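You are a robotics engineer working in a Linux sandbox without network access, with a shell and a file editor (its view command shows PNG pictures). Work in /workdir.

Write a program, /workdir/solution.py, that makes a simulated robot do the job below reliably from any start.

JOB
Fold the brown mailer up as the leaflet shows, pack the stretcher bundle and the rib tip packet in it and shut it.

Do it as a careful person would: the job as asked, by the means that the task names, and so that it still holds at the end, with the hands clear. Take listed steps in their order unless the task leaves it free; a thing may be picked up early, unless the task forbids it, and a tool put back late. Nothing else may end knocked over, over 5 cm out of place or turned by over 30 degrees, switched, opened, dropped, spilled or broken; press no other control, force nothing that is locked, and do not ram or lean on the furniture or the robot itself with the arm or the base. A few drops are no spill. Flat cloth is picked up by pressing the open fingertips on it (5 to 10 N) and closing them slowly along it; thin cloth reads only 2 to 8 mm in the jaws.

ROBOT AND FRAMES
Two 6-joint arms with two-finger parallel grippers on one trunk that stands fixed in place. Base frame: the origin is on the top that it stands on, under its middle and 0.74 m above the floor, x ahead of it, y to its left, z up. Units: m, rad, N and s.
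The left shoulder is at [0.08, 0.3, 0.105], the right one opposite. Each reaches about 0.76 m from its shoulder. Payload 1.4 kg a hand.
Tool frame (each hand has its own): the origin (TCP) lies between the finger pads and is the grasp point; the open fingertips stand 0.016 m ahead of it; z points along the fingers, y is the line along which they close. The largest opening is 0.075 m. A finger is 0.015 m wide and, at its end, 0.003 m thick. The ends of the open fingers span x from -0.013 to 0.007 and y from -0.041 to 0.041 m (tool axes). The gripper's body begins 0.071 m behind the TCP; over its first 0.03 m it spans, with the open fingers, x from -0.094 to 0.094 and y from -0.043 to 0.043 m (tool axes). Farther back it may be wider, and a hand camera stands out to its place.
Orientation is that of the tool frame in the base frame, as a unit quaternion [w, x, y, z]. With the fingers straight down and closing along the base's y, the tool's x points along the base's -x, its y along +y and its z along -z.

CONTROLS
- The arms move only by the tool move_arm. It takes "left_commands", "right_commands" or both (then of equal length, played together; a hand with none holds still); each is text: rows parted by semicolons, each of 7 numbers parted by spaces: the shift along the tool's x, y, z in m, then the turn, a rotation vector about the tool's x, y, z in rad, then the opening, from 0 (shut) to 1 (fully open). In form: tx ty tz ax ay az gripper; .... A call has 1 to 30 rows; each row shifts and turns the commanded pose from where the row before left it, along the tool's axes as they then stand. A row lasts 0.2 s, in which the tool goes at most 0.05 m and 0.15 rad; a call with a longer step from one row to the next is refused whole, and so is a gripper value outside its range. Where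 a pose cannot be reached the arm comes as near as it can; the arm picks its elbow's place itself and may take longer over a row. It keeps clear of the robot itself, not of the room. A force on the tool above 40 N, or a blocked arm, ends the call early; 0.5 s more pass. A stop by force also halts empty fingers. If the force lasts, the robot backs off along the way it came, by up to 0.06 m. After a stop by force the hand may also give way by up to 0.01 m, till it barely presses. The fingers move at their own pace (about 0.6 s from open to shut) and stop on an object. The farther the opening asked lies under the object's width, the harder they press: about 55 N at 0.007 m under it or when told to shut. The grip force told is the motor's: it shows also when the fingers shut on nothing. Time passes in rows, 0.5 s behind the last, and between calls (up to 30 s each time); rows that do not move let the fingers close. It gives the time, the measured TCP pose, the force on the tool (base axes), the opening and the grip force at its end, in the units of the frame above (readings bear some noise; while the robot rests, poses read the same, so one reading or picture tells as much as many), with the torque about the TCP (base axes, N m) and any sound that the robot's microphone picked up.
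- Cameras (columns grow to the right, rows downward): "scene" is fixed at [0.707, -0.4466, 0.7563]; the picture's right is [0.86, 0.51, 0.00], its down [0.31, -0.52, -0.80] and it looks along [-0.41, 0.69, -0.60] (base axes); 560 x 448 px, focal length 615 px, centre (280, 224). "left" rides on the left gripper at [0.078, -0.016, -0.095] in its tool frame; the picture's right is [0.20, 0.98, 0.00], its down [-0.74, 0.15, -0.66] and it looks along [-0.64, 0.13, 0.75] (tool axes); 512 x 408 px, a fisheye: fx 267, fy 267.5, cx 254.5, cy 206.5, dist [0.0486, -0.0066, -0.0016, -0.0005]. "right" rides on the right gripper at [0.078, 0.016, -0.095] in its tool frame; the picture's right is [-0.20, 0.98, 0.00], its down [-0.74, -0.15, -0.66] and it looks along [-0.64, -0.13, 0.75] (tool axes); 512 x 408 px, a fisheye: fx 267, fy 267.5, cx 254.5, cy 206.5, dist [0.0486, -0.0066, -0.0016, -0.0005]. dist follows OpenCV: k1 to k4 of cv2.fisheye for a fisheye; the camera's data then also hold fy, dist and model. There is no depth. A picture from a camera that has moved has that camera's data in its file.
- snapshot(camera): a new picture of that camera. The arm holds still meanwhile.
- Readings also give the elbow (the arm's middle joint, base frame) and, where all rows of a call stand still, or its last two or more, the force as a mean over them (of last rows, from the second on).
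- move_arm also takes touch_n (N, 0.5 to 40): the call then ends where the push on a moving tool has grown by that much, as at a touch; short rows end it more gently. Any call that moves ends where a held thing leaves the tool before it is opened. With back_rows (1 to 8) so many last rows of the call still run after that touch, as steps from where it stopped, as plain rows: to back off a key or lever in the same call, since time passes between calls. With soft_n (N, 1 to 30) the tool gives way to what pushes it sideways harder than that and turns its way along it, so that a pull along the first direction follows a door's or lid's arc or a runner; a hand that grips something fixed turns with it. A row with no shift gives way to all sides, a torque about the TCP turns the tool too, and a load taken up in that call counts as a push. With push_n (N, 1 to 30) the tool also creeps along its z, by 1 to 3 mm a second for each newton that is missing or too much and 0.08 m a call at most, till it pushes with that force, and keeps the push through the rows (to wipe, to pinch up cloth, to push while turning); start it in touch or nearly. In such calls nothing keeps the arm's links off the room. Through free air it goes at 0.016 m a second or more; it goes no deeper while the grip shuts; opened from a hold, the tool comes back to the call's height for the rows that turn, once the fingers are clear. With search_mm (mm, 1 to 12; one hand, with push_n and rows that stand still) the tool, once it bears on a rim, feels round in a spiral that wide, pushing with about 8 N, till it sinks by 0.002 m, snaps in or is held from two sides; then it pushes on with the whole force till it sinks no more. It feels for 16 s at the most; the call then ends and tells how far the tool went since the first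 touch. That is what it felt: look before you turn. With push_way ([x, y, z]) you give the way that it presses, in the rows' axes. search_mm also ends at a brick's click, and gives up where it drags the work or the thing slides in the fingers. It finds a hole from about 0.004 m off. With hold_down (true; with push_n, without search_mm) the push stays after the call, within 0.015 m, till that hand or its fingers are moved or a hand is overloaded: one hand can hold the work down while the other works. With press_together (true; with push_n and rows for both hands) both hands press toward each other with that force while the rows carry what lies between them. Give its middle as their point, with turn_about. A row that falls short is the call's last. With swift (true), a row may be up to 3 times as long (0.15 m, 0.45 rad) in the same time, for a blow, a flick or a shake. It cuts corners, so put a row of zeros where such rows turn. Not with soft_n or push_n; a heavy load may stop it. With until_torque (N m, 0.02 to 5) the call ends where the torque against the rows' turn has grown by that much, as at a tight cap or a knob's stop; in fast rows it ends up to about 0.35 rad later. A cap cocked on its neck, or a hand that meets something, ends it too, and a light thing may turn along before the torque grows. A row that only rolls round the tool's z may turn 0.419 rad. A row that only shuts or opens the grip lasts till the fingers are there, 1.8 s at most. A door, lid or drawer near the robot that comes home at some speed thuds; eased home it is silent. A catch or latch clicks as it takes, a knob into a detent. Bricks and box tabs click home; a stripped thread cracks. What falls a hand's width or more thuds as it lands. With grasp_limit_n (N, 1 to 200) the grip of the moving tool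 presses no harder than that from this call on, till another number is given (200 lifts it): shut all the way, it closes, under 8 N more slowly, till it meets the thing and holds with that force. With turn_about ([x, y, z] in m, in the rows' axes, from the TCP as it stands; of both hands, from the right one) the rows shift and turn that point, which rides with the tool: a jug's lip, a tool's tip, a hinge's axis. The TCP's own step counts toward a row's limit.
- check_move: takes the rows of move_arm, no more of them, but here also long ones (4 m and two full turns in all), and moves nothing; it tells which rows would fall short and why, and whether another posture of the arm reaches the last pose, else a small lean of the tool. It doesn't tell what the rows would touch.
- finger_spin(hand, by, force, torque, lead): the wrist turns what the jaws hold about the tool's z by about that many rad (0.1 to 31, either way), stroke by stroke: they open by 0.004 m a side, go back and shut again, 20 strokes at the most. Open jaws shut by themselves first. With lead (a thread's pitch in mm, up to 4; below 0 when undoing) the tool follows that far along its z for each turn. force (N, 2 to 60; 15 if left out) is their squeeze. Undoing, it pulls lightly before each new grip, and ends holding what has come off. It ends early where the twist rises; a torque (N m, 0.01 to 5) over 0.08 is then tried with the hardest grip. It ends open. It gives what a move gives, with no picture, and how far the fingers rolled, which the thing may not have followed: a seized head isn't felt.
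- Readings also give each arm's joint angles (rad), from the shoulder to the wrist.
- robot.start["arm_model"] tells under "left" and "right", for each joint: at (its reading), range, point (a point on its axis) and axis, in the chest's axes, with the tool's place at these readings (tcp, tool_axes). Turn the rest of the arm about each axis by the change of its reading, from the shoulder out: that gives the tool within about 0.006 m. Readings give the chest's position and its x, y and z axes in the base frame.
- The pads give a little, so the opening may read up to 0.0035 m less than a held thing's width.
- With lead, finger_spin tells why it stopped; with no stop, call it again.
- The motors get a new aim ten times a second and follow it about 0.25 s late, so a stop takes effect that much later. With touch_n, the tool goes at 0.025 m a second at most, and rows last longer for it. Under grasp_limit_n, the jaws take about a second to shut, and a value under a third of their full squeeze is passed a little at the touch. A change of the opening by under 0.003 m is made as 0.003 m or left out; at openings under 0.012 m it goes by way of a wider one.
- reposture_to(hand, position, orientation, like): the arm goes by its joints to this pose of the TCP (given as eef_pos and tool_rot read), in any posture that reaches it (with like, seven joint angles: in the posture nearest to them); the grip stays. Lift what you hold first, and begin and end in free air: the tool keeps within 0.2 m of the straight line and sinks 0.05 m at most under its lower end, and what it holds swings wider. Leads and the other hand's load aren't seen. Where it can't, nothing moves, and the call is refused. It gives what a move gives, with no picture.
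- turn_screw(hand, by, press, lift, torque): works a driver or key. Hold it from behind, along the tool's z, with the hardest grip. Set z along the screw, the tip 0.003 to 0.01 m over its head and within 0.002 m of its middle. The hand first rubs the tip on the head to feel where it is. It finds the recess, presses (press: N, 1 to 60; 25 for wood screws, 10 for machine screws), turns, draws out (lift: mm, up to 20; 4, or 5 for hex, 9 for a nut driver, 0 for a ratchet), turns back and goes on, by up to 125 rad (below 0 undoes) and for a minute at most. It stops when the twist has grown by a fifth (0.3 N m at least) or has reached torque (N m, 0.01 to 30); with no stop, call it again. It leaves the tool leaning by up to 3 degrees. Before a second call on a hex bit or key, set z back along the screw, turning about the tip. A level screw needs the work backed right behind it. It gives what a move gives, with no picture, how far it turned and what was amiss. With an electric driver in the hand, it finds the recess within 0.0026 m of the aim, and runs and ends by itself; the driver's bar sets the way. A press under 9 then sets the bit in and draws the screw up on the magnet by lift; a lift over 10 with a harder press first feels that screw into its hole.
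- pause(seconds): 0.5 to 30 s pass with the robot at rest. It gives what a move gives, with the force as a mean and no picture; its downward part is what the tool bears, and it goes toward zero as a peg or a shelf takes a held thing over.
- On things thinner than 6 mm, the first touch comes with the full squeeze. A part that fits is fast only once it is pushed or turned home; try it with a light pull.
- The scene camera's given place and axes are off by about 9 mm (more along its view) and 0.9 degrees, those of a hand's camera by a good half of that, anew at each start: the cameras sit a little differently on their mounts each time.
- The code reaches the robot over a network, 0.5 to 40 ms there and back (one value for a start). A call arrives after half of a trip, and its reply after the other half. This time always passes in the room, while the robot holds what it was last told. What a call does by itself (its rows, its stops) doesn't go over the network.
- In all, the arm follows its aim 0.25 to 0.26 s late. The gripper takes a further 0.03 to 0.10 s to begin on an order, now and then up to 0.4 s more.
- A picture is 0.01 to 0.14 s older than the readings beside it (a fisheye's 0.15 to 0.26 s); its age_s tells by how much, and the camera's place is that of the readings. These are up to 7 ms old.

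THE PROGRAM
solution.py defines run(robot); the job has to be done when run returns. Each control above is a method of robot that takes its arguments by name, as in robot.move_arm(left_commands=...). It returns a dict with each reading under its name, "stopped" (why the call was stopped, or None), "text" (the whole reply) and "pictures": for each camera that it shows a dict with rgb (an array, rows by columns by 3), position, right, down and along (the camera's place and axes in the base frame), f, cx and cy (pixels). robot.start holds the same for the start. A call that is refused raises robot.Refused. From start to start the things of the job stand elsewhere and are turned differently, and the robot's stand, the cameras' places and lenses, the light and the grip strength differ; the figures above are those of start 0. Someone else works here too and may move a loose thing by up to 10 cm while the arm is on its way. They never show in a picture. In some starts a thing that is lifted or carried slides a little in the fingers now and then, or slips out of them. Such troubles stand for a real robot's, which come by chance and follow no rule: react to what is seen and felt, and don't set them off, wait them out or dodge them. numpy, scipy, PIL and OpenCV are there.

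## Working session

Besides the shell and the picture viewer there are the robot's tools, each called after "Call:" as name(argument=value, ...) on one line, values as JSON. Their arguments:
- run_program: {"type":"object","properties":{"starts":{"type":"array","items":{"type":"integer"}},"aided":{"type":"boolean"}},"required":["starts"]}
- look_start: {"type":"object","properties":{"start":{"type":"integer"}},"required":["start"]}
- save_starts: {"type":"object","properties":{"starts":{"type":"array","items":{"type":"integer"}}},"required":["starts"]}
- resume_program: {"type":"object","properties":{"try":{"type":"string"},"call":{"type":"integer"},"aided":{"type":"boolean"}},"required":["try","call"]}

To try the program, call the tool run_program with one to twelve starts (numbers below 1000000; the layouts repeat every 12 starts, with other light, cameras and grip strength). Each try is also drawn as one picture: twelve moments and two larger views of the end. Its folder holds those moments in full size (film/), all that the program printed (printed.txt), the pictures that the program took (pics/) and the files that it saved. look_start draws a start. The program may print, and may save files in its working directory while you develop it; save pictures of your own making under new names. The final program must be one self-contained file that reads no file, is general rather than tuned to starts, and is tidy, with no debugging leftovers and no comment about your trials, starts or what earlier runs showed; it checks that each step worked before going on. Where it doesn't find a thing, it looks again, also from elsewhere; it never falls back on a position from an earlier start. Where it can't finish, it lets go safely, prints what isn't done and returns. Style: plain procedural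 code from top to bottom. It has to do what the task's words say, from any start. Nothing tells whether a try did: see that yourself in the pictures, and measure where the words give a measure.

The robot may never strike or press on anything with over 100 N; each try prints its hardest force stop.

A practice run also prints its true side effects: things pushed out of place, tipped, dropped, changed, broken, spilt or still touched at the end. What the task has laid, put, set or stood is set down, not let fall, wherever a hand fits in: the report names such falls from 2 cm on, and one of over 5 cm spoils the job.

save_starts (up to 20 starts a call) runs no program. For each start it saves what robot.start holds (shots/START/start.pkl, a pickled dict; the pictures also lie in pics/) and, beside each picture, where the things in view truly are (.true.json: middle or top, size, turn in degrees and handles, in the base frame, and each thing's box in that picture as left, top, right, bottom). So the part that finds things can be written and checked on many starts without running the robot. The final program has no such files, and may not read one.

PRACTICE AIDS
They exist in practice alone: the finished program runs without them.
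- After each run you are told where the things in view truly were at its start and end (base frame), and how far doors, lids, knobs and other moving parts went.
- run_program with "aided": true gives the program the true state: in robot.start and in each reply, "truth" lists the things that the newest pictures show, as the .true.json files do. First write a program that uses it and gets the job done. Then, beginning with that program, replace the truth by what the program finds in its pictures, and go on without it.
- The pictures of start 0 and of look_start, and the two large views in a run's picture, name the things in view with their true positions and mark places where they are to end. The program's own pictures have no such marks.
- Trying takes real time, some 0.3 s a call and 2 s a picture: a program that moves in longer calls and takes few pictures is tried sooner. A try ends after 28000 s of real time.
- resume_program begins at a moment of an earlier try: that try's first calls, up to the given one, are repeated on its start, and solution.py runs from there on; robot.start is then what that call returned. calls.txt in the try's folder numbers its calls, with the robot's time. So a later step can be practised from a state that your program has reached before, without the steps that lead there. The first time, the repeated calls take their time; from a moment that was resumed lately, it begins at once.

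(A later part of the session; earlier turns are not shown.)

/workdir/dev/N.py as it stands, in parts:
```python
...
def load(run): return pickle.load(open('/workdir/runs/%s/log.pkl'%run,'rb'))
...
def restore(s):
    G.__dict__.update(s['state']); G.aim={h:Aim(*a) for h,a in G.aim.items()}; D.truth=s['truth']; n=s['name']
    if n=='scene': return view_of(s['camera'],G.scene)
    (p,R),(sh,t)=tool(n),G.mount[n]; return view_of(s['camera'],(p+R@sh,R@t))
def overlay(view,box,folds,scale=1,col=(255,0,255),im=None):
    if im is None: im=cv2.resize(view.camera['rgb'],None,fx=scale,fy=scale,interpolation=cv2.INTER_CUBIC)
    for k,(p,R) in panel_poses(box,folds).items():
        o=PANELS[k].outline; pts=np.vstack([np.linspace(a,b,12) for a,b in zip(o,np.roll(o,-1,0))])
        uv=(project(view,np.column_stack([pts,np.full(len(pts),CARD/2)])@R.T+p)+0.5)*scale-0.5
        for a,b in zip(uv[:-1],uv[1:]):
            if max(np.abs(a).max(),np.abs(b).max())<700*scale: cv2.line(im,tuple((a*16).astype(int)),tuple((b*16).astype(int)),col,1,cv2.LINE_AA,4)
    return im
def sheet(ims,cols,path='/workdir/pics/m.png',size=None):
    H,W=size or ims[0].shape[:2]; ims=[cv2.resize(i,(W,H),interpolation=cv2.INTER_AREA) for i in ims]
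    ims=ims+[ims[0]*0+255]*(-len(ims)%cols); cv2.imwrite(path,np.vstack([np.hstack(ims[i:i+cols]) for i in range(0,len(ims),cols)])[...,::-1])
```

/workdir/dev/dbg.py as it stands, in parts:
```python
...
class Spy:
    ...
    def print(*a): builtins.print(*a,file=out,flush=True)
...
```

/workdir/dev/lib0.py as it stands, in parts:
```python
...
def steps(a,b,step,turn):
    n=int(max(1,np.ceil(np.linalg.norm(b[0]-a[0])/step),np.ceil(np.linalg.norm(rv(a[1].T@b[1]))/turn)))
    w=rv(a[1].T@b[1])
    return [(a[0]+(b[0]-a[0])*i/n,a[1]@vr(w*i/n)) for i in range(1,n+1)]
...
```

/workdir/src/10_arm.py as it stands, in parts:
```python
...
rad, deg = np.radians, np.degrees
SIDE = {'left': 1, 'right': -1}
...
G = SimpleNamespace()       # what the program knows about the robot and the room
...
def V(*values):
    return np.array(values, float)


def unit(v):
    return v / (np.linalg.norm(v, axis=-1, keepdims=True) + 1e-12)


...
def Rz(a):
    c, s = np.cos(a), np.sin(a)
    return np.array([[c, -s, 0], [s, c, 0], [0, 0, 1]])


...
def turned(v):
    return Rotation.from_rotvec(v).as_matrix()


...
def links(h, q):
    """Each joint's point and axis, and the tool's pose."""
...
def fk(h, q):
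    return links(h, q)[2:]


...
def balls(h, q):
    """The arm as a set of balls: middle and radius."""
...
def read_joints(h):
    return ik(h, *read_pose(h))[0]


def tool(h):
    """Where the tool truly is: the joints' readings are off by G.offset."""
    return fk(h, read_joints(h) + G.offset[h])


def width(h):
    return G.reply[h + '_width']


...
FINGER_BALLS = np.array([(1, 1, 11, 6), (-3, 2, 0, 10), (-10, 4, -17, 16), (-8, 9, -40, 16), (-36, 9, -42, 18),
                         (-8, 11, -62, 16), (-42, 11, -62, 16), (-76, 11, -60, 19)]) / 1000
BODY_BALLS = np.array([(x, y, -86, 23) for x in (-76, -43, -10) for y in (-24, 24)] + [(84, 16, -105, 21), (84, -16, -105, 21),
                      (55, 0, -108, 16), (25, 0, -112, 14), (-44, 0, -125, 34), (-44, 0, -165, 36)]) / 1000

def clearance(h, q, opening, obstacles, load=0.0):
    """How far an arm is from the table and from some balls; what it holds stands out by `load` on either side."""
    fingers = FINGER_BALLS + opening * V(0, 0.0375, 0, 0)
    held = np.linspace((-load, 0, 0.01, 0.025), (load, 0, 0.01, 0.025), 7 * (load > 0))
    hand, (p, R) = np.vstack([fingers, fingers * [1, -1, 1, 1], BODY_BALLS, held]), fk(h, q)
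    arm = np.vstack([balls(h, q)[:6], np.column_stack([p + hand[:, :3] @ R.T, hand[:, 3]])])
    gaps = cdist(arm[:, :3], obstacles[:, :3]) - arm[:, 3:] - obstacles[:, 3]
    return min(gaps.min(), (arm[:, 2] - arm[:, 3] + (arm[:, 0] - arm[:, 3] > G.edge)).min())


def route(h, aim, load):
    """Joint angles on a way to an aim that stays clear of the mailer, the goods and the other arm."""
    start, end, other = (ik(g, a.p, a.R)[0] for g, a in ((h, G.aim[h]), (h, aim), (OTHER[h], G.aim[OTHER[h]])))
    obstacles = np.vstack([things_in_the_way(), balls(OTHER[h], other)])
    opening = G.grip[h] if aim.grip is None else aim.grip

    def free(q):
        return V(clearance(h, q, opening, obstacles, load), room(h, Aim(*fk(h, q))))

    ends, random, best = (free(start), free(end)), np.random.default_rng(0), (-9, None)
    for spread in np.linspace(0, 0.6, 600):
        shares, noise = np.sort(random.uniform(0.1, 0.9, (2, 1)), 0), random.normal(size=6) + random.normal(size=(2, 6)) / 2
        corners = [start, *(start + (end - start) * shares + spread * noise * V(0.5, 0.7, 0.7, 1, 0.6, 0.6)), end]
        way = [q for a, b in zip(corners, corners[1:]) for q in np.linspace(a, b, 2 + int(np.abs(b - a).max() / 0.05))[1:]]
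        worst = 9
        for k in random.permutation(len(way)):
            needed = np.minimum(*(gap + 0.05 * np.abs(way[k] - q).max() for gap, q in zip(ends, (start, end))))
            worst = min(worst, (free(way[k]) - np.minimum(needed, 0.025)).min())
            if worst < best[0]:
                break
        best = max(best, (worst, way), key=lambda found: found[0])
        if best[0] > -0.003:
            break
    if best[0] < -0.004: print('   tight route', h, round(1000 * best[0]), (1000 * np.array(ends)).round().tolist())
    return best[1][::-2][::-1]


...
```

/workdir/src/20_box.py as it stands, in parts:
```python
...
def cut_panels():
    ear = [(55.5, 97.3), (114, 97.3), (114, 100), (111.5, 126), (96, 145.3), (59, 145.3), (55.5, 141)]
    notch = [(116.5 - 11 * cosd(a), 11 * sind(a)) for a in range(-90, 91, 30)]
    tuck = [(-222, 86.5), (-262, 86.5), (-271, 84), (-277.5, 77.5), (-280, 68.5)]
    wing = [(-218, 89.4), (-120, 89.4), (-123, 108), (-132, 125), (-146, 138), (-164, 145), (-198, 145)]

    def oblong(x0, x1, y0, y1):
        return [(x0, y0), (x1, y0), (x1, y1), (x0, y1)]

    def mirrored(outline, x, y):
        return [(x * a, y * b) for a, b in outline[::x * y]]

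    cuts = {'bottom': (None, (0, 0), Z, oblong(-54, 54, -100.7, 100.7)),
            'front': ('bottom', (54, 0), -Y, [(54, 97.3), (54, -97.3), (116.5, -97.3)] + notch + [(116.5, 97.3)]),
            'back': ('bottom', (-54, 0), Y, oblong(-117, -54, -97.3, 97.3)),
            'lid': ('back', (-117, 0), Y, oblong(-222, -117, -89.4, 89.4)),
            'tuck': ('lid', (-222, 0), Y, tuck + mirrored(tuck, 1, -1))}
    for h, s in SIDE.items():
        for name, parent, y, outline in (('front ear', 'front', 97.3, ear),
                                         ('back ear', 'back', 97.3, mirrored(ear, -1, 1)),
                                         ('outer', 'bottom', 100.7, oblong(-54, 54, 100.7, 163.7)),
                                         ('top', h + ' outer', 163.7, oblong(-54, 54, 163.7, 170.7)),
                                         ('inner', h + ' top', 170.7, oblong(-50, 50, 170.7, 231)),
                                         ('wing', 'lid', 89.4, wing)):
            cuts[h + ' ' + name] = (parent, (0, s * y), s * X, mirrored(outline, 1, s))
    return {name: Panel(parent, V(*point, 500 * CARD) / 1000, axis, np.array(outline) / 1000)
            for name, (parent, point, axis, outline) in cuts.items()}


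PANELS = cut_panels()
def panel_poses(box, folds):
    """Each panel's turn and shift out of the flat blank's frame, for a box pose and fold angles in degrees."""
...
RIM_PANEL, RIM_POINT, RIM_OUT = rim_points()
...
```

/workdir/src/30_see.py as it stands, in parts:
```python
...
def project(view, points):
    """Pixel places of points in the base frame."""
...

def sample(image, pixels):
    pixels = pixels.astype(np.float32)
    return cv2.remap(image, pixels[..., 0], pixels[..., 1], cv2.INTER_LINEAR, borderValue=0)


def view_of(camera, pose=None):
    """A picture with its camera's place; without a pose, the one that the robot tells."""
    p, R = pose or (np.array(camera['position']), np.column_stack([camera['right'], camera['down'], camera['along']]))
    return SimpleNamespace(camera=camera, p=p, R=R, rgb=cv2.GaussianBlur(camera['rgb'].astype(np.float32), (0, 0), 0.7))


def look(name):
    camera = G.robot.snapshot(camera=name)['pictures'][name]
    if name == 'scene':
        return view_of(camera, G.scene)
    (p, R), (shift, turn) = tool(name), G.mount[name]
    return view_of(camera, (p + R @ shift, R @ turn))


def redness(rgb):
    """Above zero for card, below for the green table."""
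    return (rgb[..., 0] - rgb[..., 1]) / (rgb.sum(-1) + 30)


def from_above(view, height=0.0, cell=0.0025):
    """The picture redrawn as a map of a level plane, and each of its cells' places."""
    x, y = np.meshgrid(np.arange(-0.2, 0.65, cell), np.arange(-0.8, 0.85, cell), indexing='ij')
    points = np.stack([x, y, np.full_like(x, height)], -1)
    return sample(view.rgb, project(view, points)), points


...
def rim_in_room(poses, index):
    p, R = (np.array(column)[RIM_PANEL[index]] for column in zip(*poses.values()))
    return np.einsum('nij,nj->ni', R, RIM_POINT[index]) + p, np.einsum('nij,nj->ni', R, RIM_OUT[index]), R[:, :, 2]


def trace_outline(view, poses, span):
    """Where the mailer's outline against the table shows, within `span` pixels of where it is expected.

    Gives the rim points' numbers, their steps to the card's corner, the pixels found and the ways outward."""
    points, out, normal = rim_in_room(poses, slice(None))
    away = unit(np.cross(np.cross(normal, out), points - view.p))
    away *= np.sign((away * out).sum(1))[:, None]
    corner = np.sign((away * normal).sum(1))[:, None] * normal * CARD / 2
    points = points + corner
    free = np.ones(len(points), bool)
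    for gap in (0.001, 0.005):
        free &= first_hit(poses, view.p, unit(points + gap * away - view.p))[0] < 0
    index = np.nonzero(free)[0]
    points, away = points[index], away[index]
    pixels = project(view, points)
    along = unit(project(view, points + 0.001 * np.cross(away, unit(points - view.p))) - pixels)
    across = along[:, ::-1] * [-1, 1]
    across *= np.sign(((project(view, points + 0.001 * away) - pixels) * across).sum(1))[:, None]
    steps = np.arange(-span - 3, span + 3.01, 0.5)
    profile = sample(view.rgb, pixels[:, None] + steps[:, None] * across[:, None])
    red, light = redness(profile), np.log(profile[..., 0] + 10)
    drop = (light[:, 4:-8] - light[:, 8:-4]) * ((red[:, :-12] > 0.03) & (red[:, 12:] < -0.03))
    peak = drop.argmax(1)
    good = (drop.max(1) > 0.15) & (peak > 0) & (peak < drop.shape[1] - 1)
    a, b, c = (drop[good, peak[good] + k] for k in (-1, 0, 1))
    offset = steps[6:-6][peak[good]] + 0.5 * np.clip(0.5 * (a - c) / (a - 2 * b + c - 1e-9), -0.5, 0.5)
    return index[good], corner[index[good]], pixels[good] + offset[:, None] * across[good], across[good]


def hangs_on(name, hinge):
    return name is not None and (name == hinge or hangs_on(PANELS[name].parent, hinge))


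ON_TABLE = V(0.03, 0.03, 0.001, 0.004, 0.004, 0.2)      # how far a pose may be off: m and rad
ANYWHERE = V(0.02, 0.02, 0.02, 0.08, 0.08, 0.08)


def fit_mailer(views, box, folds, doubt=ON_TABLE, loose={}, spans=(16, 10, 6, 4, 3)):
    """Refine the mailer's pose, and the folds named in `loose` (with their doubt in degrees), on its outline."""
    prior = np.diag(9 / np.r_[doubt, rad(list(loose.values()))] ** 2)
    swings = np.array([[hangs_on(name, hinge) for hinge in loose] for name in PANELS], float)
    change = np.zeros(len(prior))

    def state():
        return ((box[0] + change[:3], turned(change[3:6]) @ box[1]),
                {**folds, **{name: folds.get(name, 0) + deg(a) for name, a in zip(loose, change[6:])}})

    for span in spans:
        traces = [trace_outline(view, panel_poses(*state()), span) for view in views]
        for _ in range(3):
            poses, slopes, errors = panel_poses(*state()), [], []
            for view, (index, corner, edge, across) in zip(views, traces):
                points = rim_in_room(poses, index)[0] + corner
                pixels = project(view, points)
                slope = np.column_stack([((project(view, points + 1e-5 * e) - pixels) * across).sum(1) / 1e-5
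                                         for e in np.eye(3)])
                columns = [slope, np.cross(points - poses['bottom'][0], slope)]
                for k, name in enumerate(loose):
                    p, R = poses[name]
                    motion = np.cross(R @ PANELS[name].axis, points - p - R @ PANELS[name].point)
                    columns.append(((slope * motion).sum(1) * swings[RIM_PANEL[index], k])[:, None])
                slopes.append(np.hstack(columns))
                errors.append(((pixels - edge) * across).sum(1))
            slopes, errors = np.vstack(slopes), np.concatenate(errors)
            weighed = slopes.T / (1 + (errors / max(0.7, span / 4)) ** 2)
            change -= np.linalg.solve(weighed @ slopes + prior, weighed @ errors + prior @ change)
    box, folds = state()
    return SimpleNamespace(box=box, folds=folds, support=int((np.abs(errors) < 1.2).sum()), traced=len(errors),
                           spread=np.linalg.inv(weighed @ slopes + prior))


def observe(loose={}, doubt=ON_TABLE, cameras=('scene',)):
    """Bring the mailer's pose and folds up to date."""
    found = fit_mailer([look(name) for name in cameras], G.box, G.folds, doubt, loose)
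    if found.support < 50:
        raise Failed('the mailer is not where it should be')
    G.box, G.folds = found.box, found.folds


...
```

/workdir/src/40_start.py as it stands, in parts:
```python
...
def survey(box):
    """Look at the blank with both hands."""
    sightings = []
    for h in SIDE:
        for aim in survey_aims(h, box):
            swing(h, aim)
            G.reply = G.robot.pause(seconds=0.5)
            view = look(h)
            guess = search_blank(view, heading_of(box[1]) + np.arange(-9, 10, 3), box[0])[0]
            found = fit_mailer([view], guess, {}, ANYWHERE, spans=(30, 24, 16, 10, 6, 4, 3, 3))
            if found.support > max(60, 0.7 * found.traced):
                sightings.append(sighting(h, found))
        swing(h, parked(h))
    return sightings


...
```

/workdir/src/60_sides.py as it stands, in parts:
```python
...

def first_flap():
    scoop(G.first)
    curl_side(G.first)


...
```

```bash
cd /workdir; cd dev && cat > v1.py <<'E'
from N import *
import sys
L=load(sys.argv[1]); ims=[]
for s in L['shots']:
    if s['obs'] and s['obs'][0]=='hover' or s['tag']=='first_flap':
        v=restore(s); im=overlay(v,G.box,G.folds); cv2.putText(im,'%d %s'%(s['n'],s['obs'][1] if s['obs'][0]=='hover' else ''),(5,20),0,0.7,(255,255,0),2); ims.append(im)
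sheet(ims[:12],4,size=(306,384))
E
python3 v1.py 070_start14
```

```text
(no output)
```

View /workdir/pics/m.png

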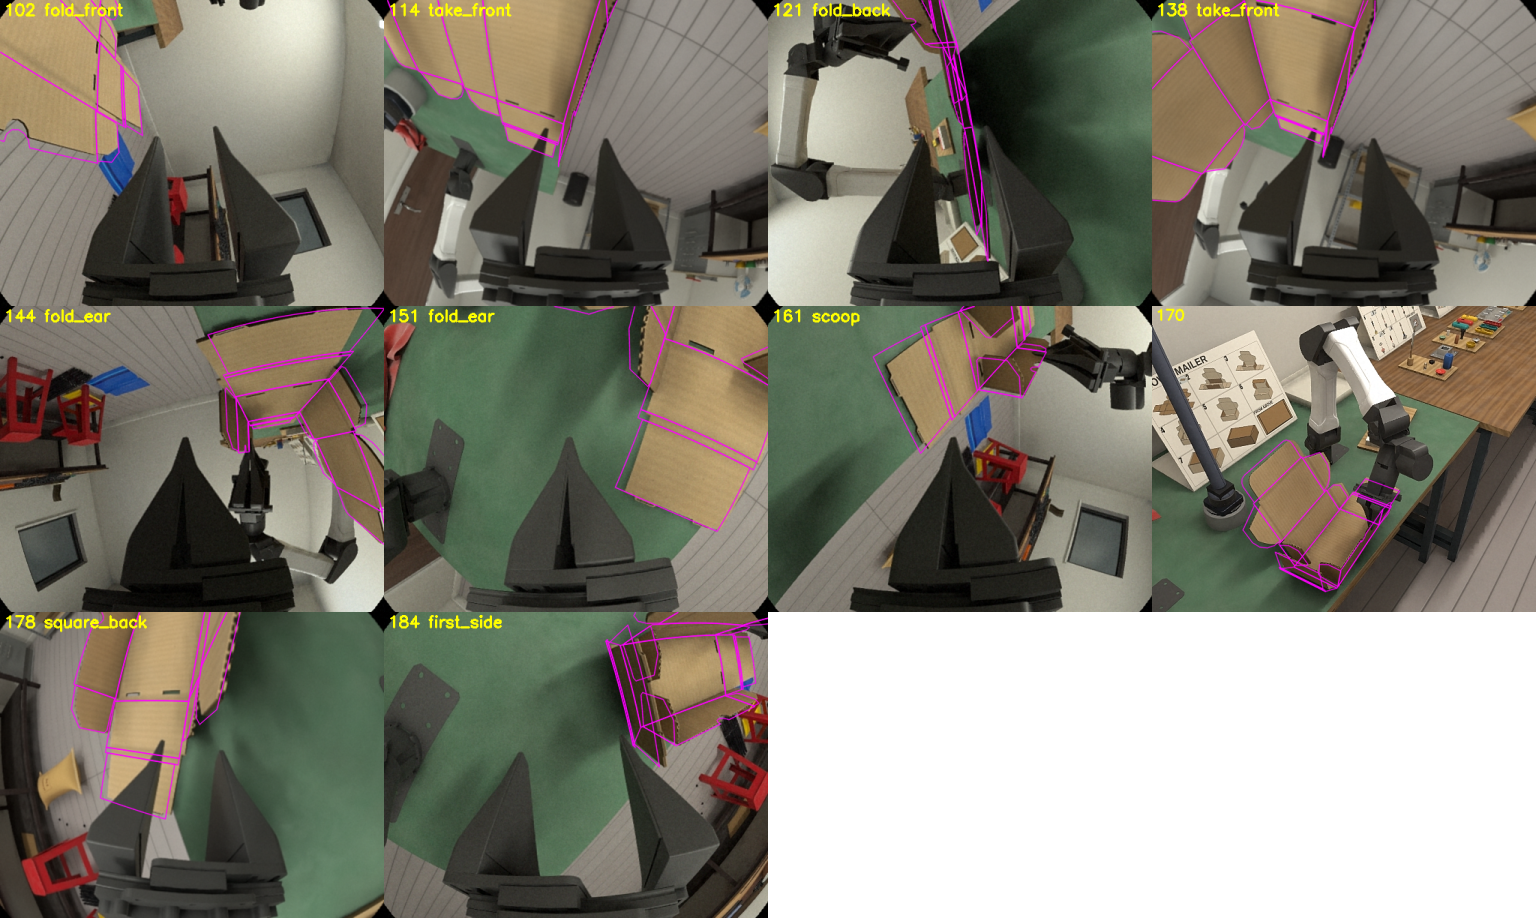

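```bash
cd /workdir/dev && cat > v2.py <<'E'
from N import *
import sys
ims=[]
for run,ns in (('070_start14',(151,184,170)),('070_start18',(138,171,157))):
    L=load(run)
    for s in L['shots']:
        if s['n'] in ns:
            v=restore(s); im=v.camera['rgb']; t=(2*v.rgb[...,0]-v.rgb[...,1]-v.rgb[...,2])/(v.rgb.sum(-1)+30)
            ims+=[im,cv2.applyColorMap(np.uint8(np.clip((t+0.2)/0.6,0,1)*255),cv2.COLORMAP_JET)[...,::-1]]
sheet(ims,4,size=(306,384))
E
python3 v2.py
```

```text
(no output)
```

View /workdir/pics/m.png

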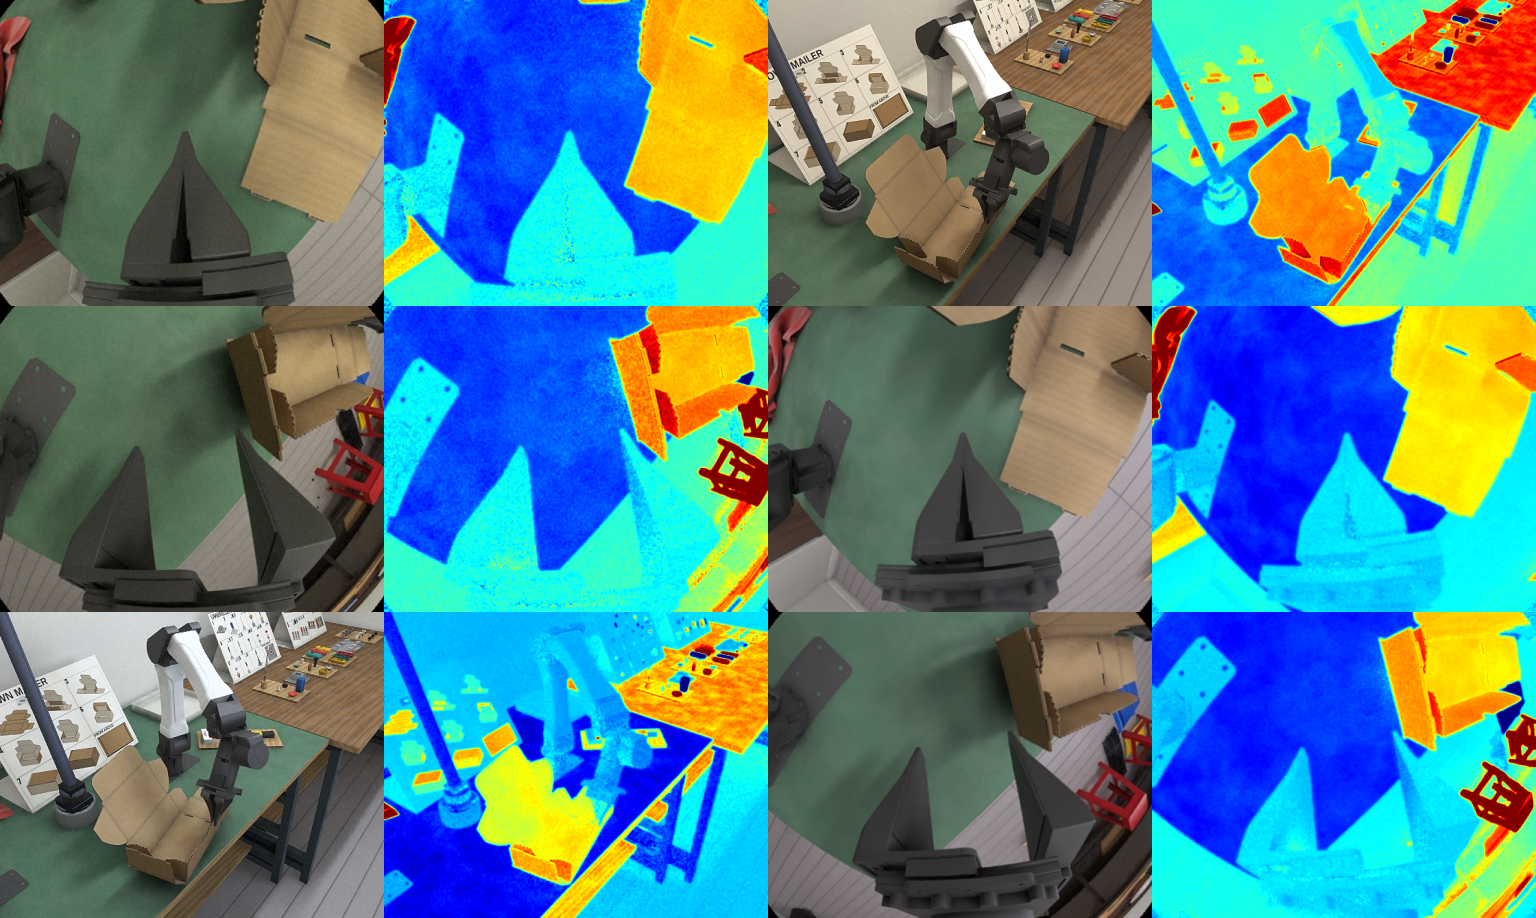

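```bash
cd /workdir && python3 - <<'E'
p='src/10_arm.py'; s=open(p).read()
a=s.index('def clearance('); b=s.index('def route(')
s=s[:a]+'''def fine_balls(h, q, opening, load=0.0):
    """The arm as smaller balls; what it holds stands out by `load` on either side."""
    fingers = FINGER_BALLS + opening * V(0, 0.0375, 0, 0)
    held = np.linspace((-load, 0, 0.01, 0.025), (load, 0, 0.01, 0.025), 7 * (load > 0))
    hand, (p, R) = np.vstack([fingers, fingers * [1, -1, 1, 1], BODY_BALLS, held]), fk(h, q)
    return np.vstack([balls(h, q)[:6], np.column_stack([p + hand[:, :3] @ R.T, hand[:, 3]])])


def clearance(h, q, opening, obstacles, load=0.0):
    """How far an arm is from the table and from some balls."""
    arm = fine_balls(h, q, opening, load)
    gaps = cdist(arm[:, :3], obstacles[:, :3]) - arm[:, 3:] - obstacles[:, 3]
    return min(gaps.min(), (arm[:, 2] - arm[:, 3] + (arm[:, 0] - arm[:, 3] > G.edge)).min())


'''+s[b:]
open(p,'w').write(s)

p='src/30_see.py'; s=open(p).read()
s=s.replace('''    return SimpleNamespace(camera=camera, p=p, R=R, rgb=cv2.GaussianBlur(camera['rgb'].astype(np.float32), (0, 0), 0.7))
''','''    arms = np.vstack([fine_balls(h, read_joints(h) + G.offset[h], width(h) / 0.075) for h in SIDE])
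    return SimpleNamespace(camera=camera, p=p, R=R, rgb=cv2.GaussianBlur(camera['rgb'].astype(np.float32), (0, 0), 0.7),
                           arms=arms[np.linalg.norm(arms[:, :3] - p, axis=1) > arms[:, 3] + 0.02])
''')
s=s.replace('''def from_above(''','''def tan(rgb):
    """About 0.2 for card, 0 for anything grey and -0.15 for the table, give or take the camera's tint."""
    return rgb @ V(2, -1, -1) / (rgb.sum(-1) + 30)


def unhidden(view, points):
    """Which points no arm covers."""
    rays, middles = unit(points - view.p), view.arms[:, :3] - view.p
    along = np.clip(rays @ middles.T, 0, np.linalg.norm(points - view.p, axis=1)[:, None] - 0.01)
    return (np.linalg.norm(along[..., None] * rays[:, None] - middles, axis=-1) > view.arms[:, 3]).all(1)


def from_above(''')
s=s.replace('''    """Where the mailer's outline against the table shows, within''','''    """Where the mailer's outline shows, within''')
s=s.replace("    free = np.ones(len(points), bool)\n","    free = unhidden(view, points)\n")
a=s.index("    red, light = redness(profile)"); b=s.index("    peak = drop.argmax(1)")
s=s[:a]+'''    colour, light, shown = tan(profile), np.log(profile + 10), profile.sum(-1) > 25
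    card = np.median(colour[shown[:, 0], 0]) - 0.1 if shown[:, 0].any() else 1
    drop = np.linalg.norm(light[:, 4:-8] - light[:, 8:-4], axis=-1) * shown[:, 12:]
    drop *= (colour[:, :-12] > card) & (colour[:, 12:] < card - 0.03)
'''+s[b:]
open(p,'w').write(s)
E
cd dev; cat > v3.py <<'E'
from N import *
L=load('070_start18'); s=[s for s in L['shots'] if s['n']==138][0]; v=restore(s)
f=fit_mailer([v],G.box,G.folds,ANYWHERE,{'back':5,'front':5},spans=(30,24,16,10,6,4,3,3)); print(f.support,f.traced)
x,y=np.meshgrid(np.arange(-70,70,.25),np.arange(-245,-80,.25),indexing='ij'); P=np.stack([x,y,0*x+3],-1)/1000
im=np.uint8(sample(v.rgb,project(v,f.box[0]+P@f.box[1].T))).copy()
for k in range(0,im.shape[0],40): cv2.line(im,(0,k),(25,k),(255,0,0),1); cv2.putText(im,str(k//4-70),(28,k+4),0,.35,(255,255,0))
for k in range(20,im.shape[1],40): cv2.line(im,(k,0),(k,25),(255,0,0),1); cv2.putText(im,str(245-k//4),(k-10,35),0,.35,(255,255,0))
sheet([im],1)
E
python3 v3.py
```

```text
59 77
```

View /workdir/pics/m.png

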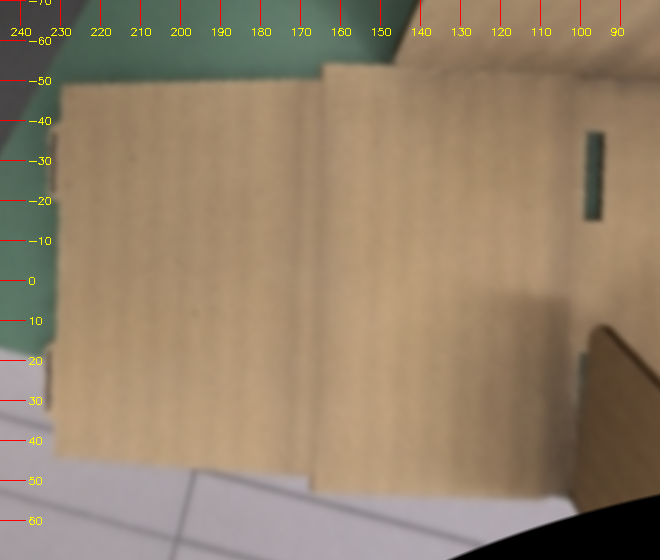

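```bash
cd /workdir && python3 - <<'E'
p='src/20_box.py'; s=open(p).read()
s=s.replace("oblong(-54, 54, 163.7, 170.7)","oblong(-50, 50, 163.7, 170.7)").replace("170.7, oblong(-50, 50, 170.7, 231))","170.7, mirrored(inner, -1, 1) + inner)")
s=s.replace("    wing = [(-218","    inner = [(50, 170.7), (50, 231), (36, 231), (36, 234), (18, 234), (18, 231)]\n    wing = [(-218")
s=s.replace("170.7, mirrored(inner, -1, 1) + inner)","170.7, inner + mirrored(inner, -1, 1))")
open(p,'w').write(s)
p='src/30_see.py'; s=open(p).read()
a=s.index('ON_TABLE = '); b=s.index('def observe(')
s=s[:a]+'''ON_TABLE = V(0.03, 0.03, 0.001, 0.004, 0.004, 0.2)      # how far a pose may be off: m and rad
NEAR = V(0.005, 0.005, 0.001, 0.004, 0.004, 0.03)
ANYWHERE = V(0.02, 0.02, 0.02, 0.08, 0.08, 0.08)
JOINT_PLAY = rad(V(0.4, 0.4, 0.4, 0.8, 0.8, 1.5))


def fit_mailer(view, box, folds, doubt=ON_TABLE, loose={}, spans=(16, 10, 6, 4, 3), h=None):
    """Refine the mailer's pose, and the folds named in `loose` (with their doubt in degrees), on its outline.

    With the hand that took the picture, its joints' offsets are refined too."""
    prior = np.diag(9 / np.r_[doubt, JOINT_PLAY, rad(list(loose.values()))] ** 2)
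    swings = np.array([[hangs_on(name, hinge) for hinge in loose] for name in PANELS], float)
    change, pivots, axes = np.zeros(len(prior)), np.zeros((6, 3)), np.zeros((6, 3))

    def state():
        return ((box[0] + change[:3], turned(change[3:6]) @ box[1]),
                {**folds, **{name: folds.get(name, 0) + deg(a) for name, a in zip(loose, change[12:])}})

    for span in spans:
        index, corner, edge, across = trace_outline(view, panel_poses(*state()), span)
        for _ in range(3 * (len(index) > 10)):
            poses = panel_poses(*state())
            if h:
                pivots, axes, p, R = links(h, read_joints(h) + G.offset[h] + change[6:12])
                view.p, view.R = p + R @ G.mount[h][0], R @ G.mount[h][1]
            points = rim_in_room(poses, index)[0] + corner
            pixels = project(view, points)
            slope = np.column_stack([((project(view, points + 1e-5 * e) - pixels) * across).sum(1) / 1e-5 for e in np.eye(3)])
            columns = [slope, np.cross(points - poses['bottom'][0], slope)]
            columns += [np.cross(slope, points - pivot) @ axis for pivot, axis in zip(pivots, axes)]
            for k, name in enumerate(loose):
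                p, R = poses[name]
                columns.append(np.cross(points - p - R @ PANELS[name].point, slope) @ R @ PANELS[name].axis * swings[RIM_PANEL[index], k])
            slopes, errors = np.column_stack(columns), ((pixels - edge) * across).sum(1)
            weighed = slopes.T / (1 + (errors / max(0.7, span / 4)) ** 2)
            change -= np.linalg.solve(weighed @ slopes + prior, weighed @ errors + prior @ change)
    if len(index) <= 10:
        return SimpleNamespace(box=box, folds=folds, support=0, traced=1)
    box, folds = state()
    return SimpleNamespace(box=box, folds=folds, support=int((np.abs(errors) < 1.2).sum()), traced=len(errors),
                           offset=change[6:12], spread=np.linalg.inv(weighed @ slopes + prior))


'''+s[b:]
s=s.replace("def observe(loose={}, doubt=ON_TABLE, cameras=('scene',)):","def observe(loose={}, doubt=ON_TABLE):").replace("fit_mailer([look(name) for name in cameras], G.box","fit_mailer(look('scene'), G.box").replace("fit_mailer([view],","fit_mailer(view,")
s=s.replace('''    profile = sample(view.rgb, pixels[:, None] + steps[:, None] * across[:, None])
    colour''','''    profile = sample(view.rgb, pixels[:, None] + steps[:, None] * across[:, None])
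    colour''')
s=s.replace('''def sample(image, pixels):
    pixels = pixels.astype(np.float32)
''','''def sample(image, pixels):
    if not pixels.size:
        return np.zeros(pixels.shape[:2] + image.shape[2:])
    pixels = pixels.astype(np.float32)
''')
open(p,'w').write(s)
p='src/40_start.py'; s=open(p).read(); s=s.replace("fit_mailer([view],","fit_mailer(view,"); open(p,'w').write(s)
E
cd dev; cat > v4.py <<'E'
from N import *
import sys,time
rng=np.random.default_rng(0); ims=[]
for run in sys.argv[1:]:
  for s in load(run)['shots']:
    if s['obs'] and s['obs'][0]=='hover':
        out=[]; h=s['name']
        for k in range(4):
            v=restore(s); box=G.box if k==0 else (G.box[0]+rng.normal(size=3)*[.004,.004,0],Rz(rad(rng.normal()*1.5))@G.box[1])
            loose={n:3 for n in PANELS if n!='bottom'}; folds={n:G.folds.get(n,0)+rng.normal()*2*(k>0)*(G.folds.get(n,0)>20) for n in loose}
            t=time.time(); f=fit_mailer(v,box,folds,NEAR,loose,(30,22,15,10,6,4,3),h); t=time.time()-t
            if not f.support: out.append(V(99,99,99)); continue
            # where the fingertip is on the box: new minus old
            p,R=fk(h,read_joints(h)+G.offset[h]+f.offset); p0,R0=tool(h); tip=V(0,0,.06)
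            out.append(1000*(f.box[1].T@(p+R@tip-f.box[0])-G.box[1].T@(p0+R0@tip-G.box[0])))
            if k==0: f0=f; im=overlay(v,f.box,f.folds); cv2.putText(im,'%d %s'%(s['n'],s['obs'][1]),(5,20),0,0.7,(255,255,0),2); ims.append(im)
        out=np.array(out); print(s['n'],s['obs'][1],f0.support,f0.traced,'tip shift',out[0].round(1),'scatter',np.abs(out[1:]-out[0]).max(0).round(1),'dq',deg(f0.offset).round(1),'%.1fs'%t)
sheet(ims[:12],4,size=(306,384))
E
python3 v4.py 070_start14 070_start18
```

```text
102 fold_front 105 140 tip shift [ 7.5  0.2 -1.3] scatter [0.2 0.7 0.2] dq [-0.2  0.1 -0.  -0.   0.3 -0.9] 0.2s
114 take_front 172 191 tip shift [ 1.1 -1.9  0.2] scatter [0.8 2.3 0.3] dq [ 0.  -0.  -0.  -0.1  0.1 -0.1] 0.2s
121 fold_back 255 278 tip shift [-3.9  1.6 -1.3] scatter [0.6 4.8 0.9] dq [-0.1  0.1  0.   0.3  0.4 -0.1] 0.2s
138 take_front 136 166 tip shift [ 1.3 -0.4  1.4] scatter [1.7 1.  0.6] dq [ 0.  -0.1 -0.1  0.2  0.   0.2] 0.2s
144 fold_ear 230 259 tip shift [ -8.3 -12.3   2.1] scatter [0.6 1.6 0.4] dq [-0.2 -0.3 -0.1  0.   0.3  0. ] 0.2s
151 fold_ear 53 67 tip shift [-6.   2.9  0.8] scatter [0.4 0.7 0.8] dq [-0.  -0.1 -0.   0.  -0.1 -0.1] 0.2s
161 scoop 166 182 tip shift [-7.8 -9.1 -0.5] scatter [0.5 1.6 0.3] dq [-0.3 -0.2 -0.2 -0.4  0.4 -0.1] 0.2s
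178 square_back 94 109 tip shift [2.1 4.1 0.8] scatter [0.7 0.5 0.6] dq [ 0.  -0.1 -0.2 -0.1 -0.2 -1.1] 0.2s
184 first_side 190 231 tip shift [-8.9 -4.3  1.3] scatter [1.  1.8 0.7] dq [-0.1 -0.2 -0.1  0.  -0.1  0.3] 0.2s
89 fold_front 123 148 tip shift [ 4.3 -0.6 -1.7] scatter [0.7 1.1 0.3] dq [-0.1  0.1  0.   0.1  0.1 -0.5] 0.2s
101 take_front 163 182 tip shift [ 1.1  3.2 -0.6] scatter [1.1 1.8 0.4] dq [-0.1  0.   0.  -0.2  0.3  0.6] 0.2s
108 fold_back 301 369 tip shift [1.9 1.9 0.3] scatter [2.5 1.5 0.5] dq [ 0.   0.1 -0.   0.2 -0.1 -0.9] 0.2s
125 take_front 127 158 tip shift [ 0.5  4.9 -0.1] scatter [2.4 2.5 0.5] dq [-0.1 -0.  -0.1 -0.1  0.3  0.5] 0.2s
131 fold_ear 183 224 tip shift [ 1.2 -3.1  0.8] scatter [1.9 3.  1.1] dq [-0.1 -0.  -0.   0.  -0.3  0.2] 0.2s
138 fold_ear 63 83 tip shift [6.  3.6 0.6] scatter [0.2 0.6 0.6] dq [-0.  -0.1 -0.2 -0.4 -0.5 -0.3] 0.2s
148 scoop 169 184 tip shift [6.3 0.4 3.3] scatter [0.4 1.3 0.6] dq [-0.1 -0.2 -0.2 -0.2 -0.5 -0.2] 0.2s
165 square_back 90 105 tip shift [-0.3  6.1  1.5] scatter [1.1 1.3 1. ] dq [-0.2 -0.1 -0.1 -0.1 -0.3 -0.1] 0.2s
171 first_side 206 242 tip shift [3.2 1.1 1.8] scatter [0.3 3.  0.8] dq [-0.  -0.1 -0.2 -0.1 -0.4 -0.3] 0.2s
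```

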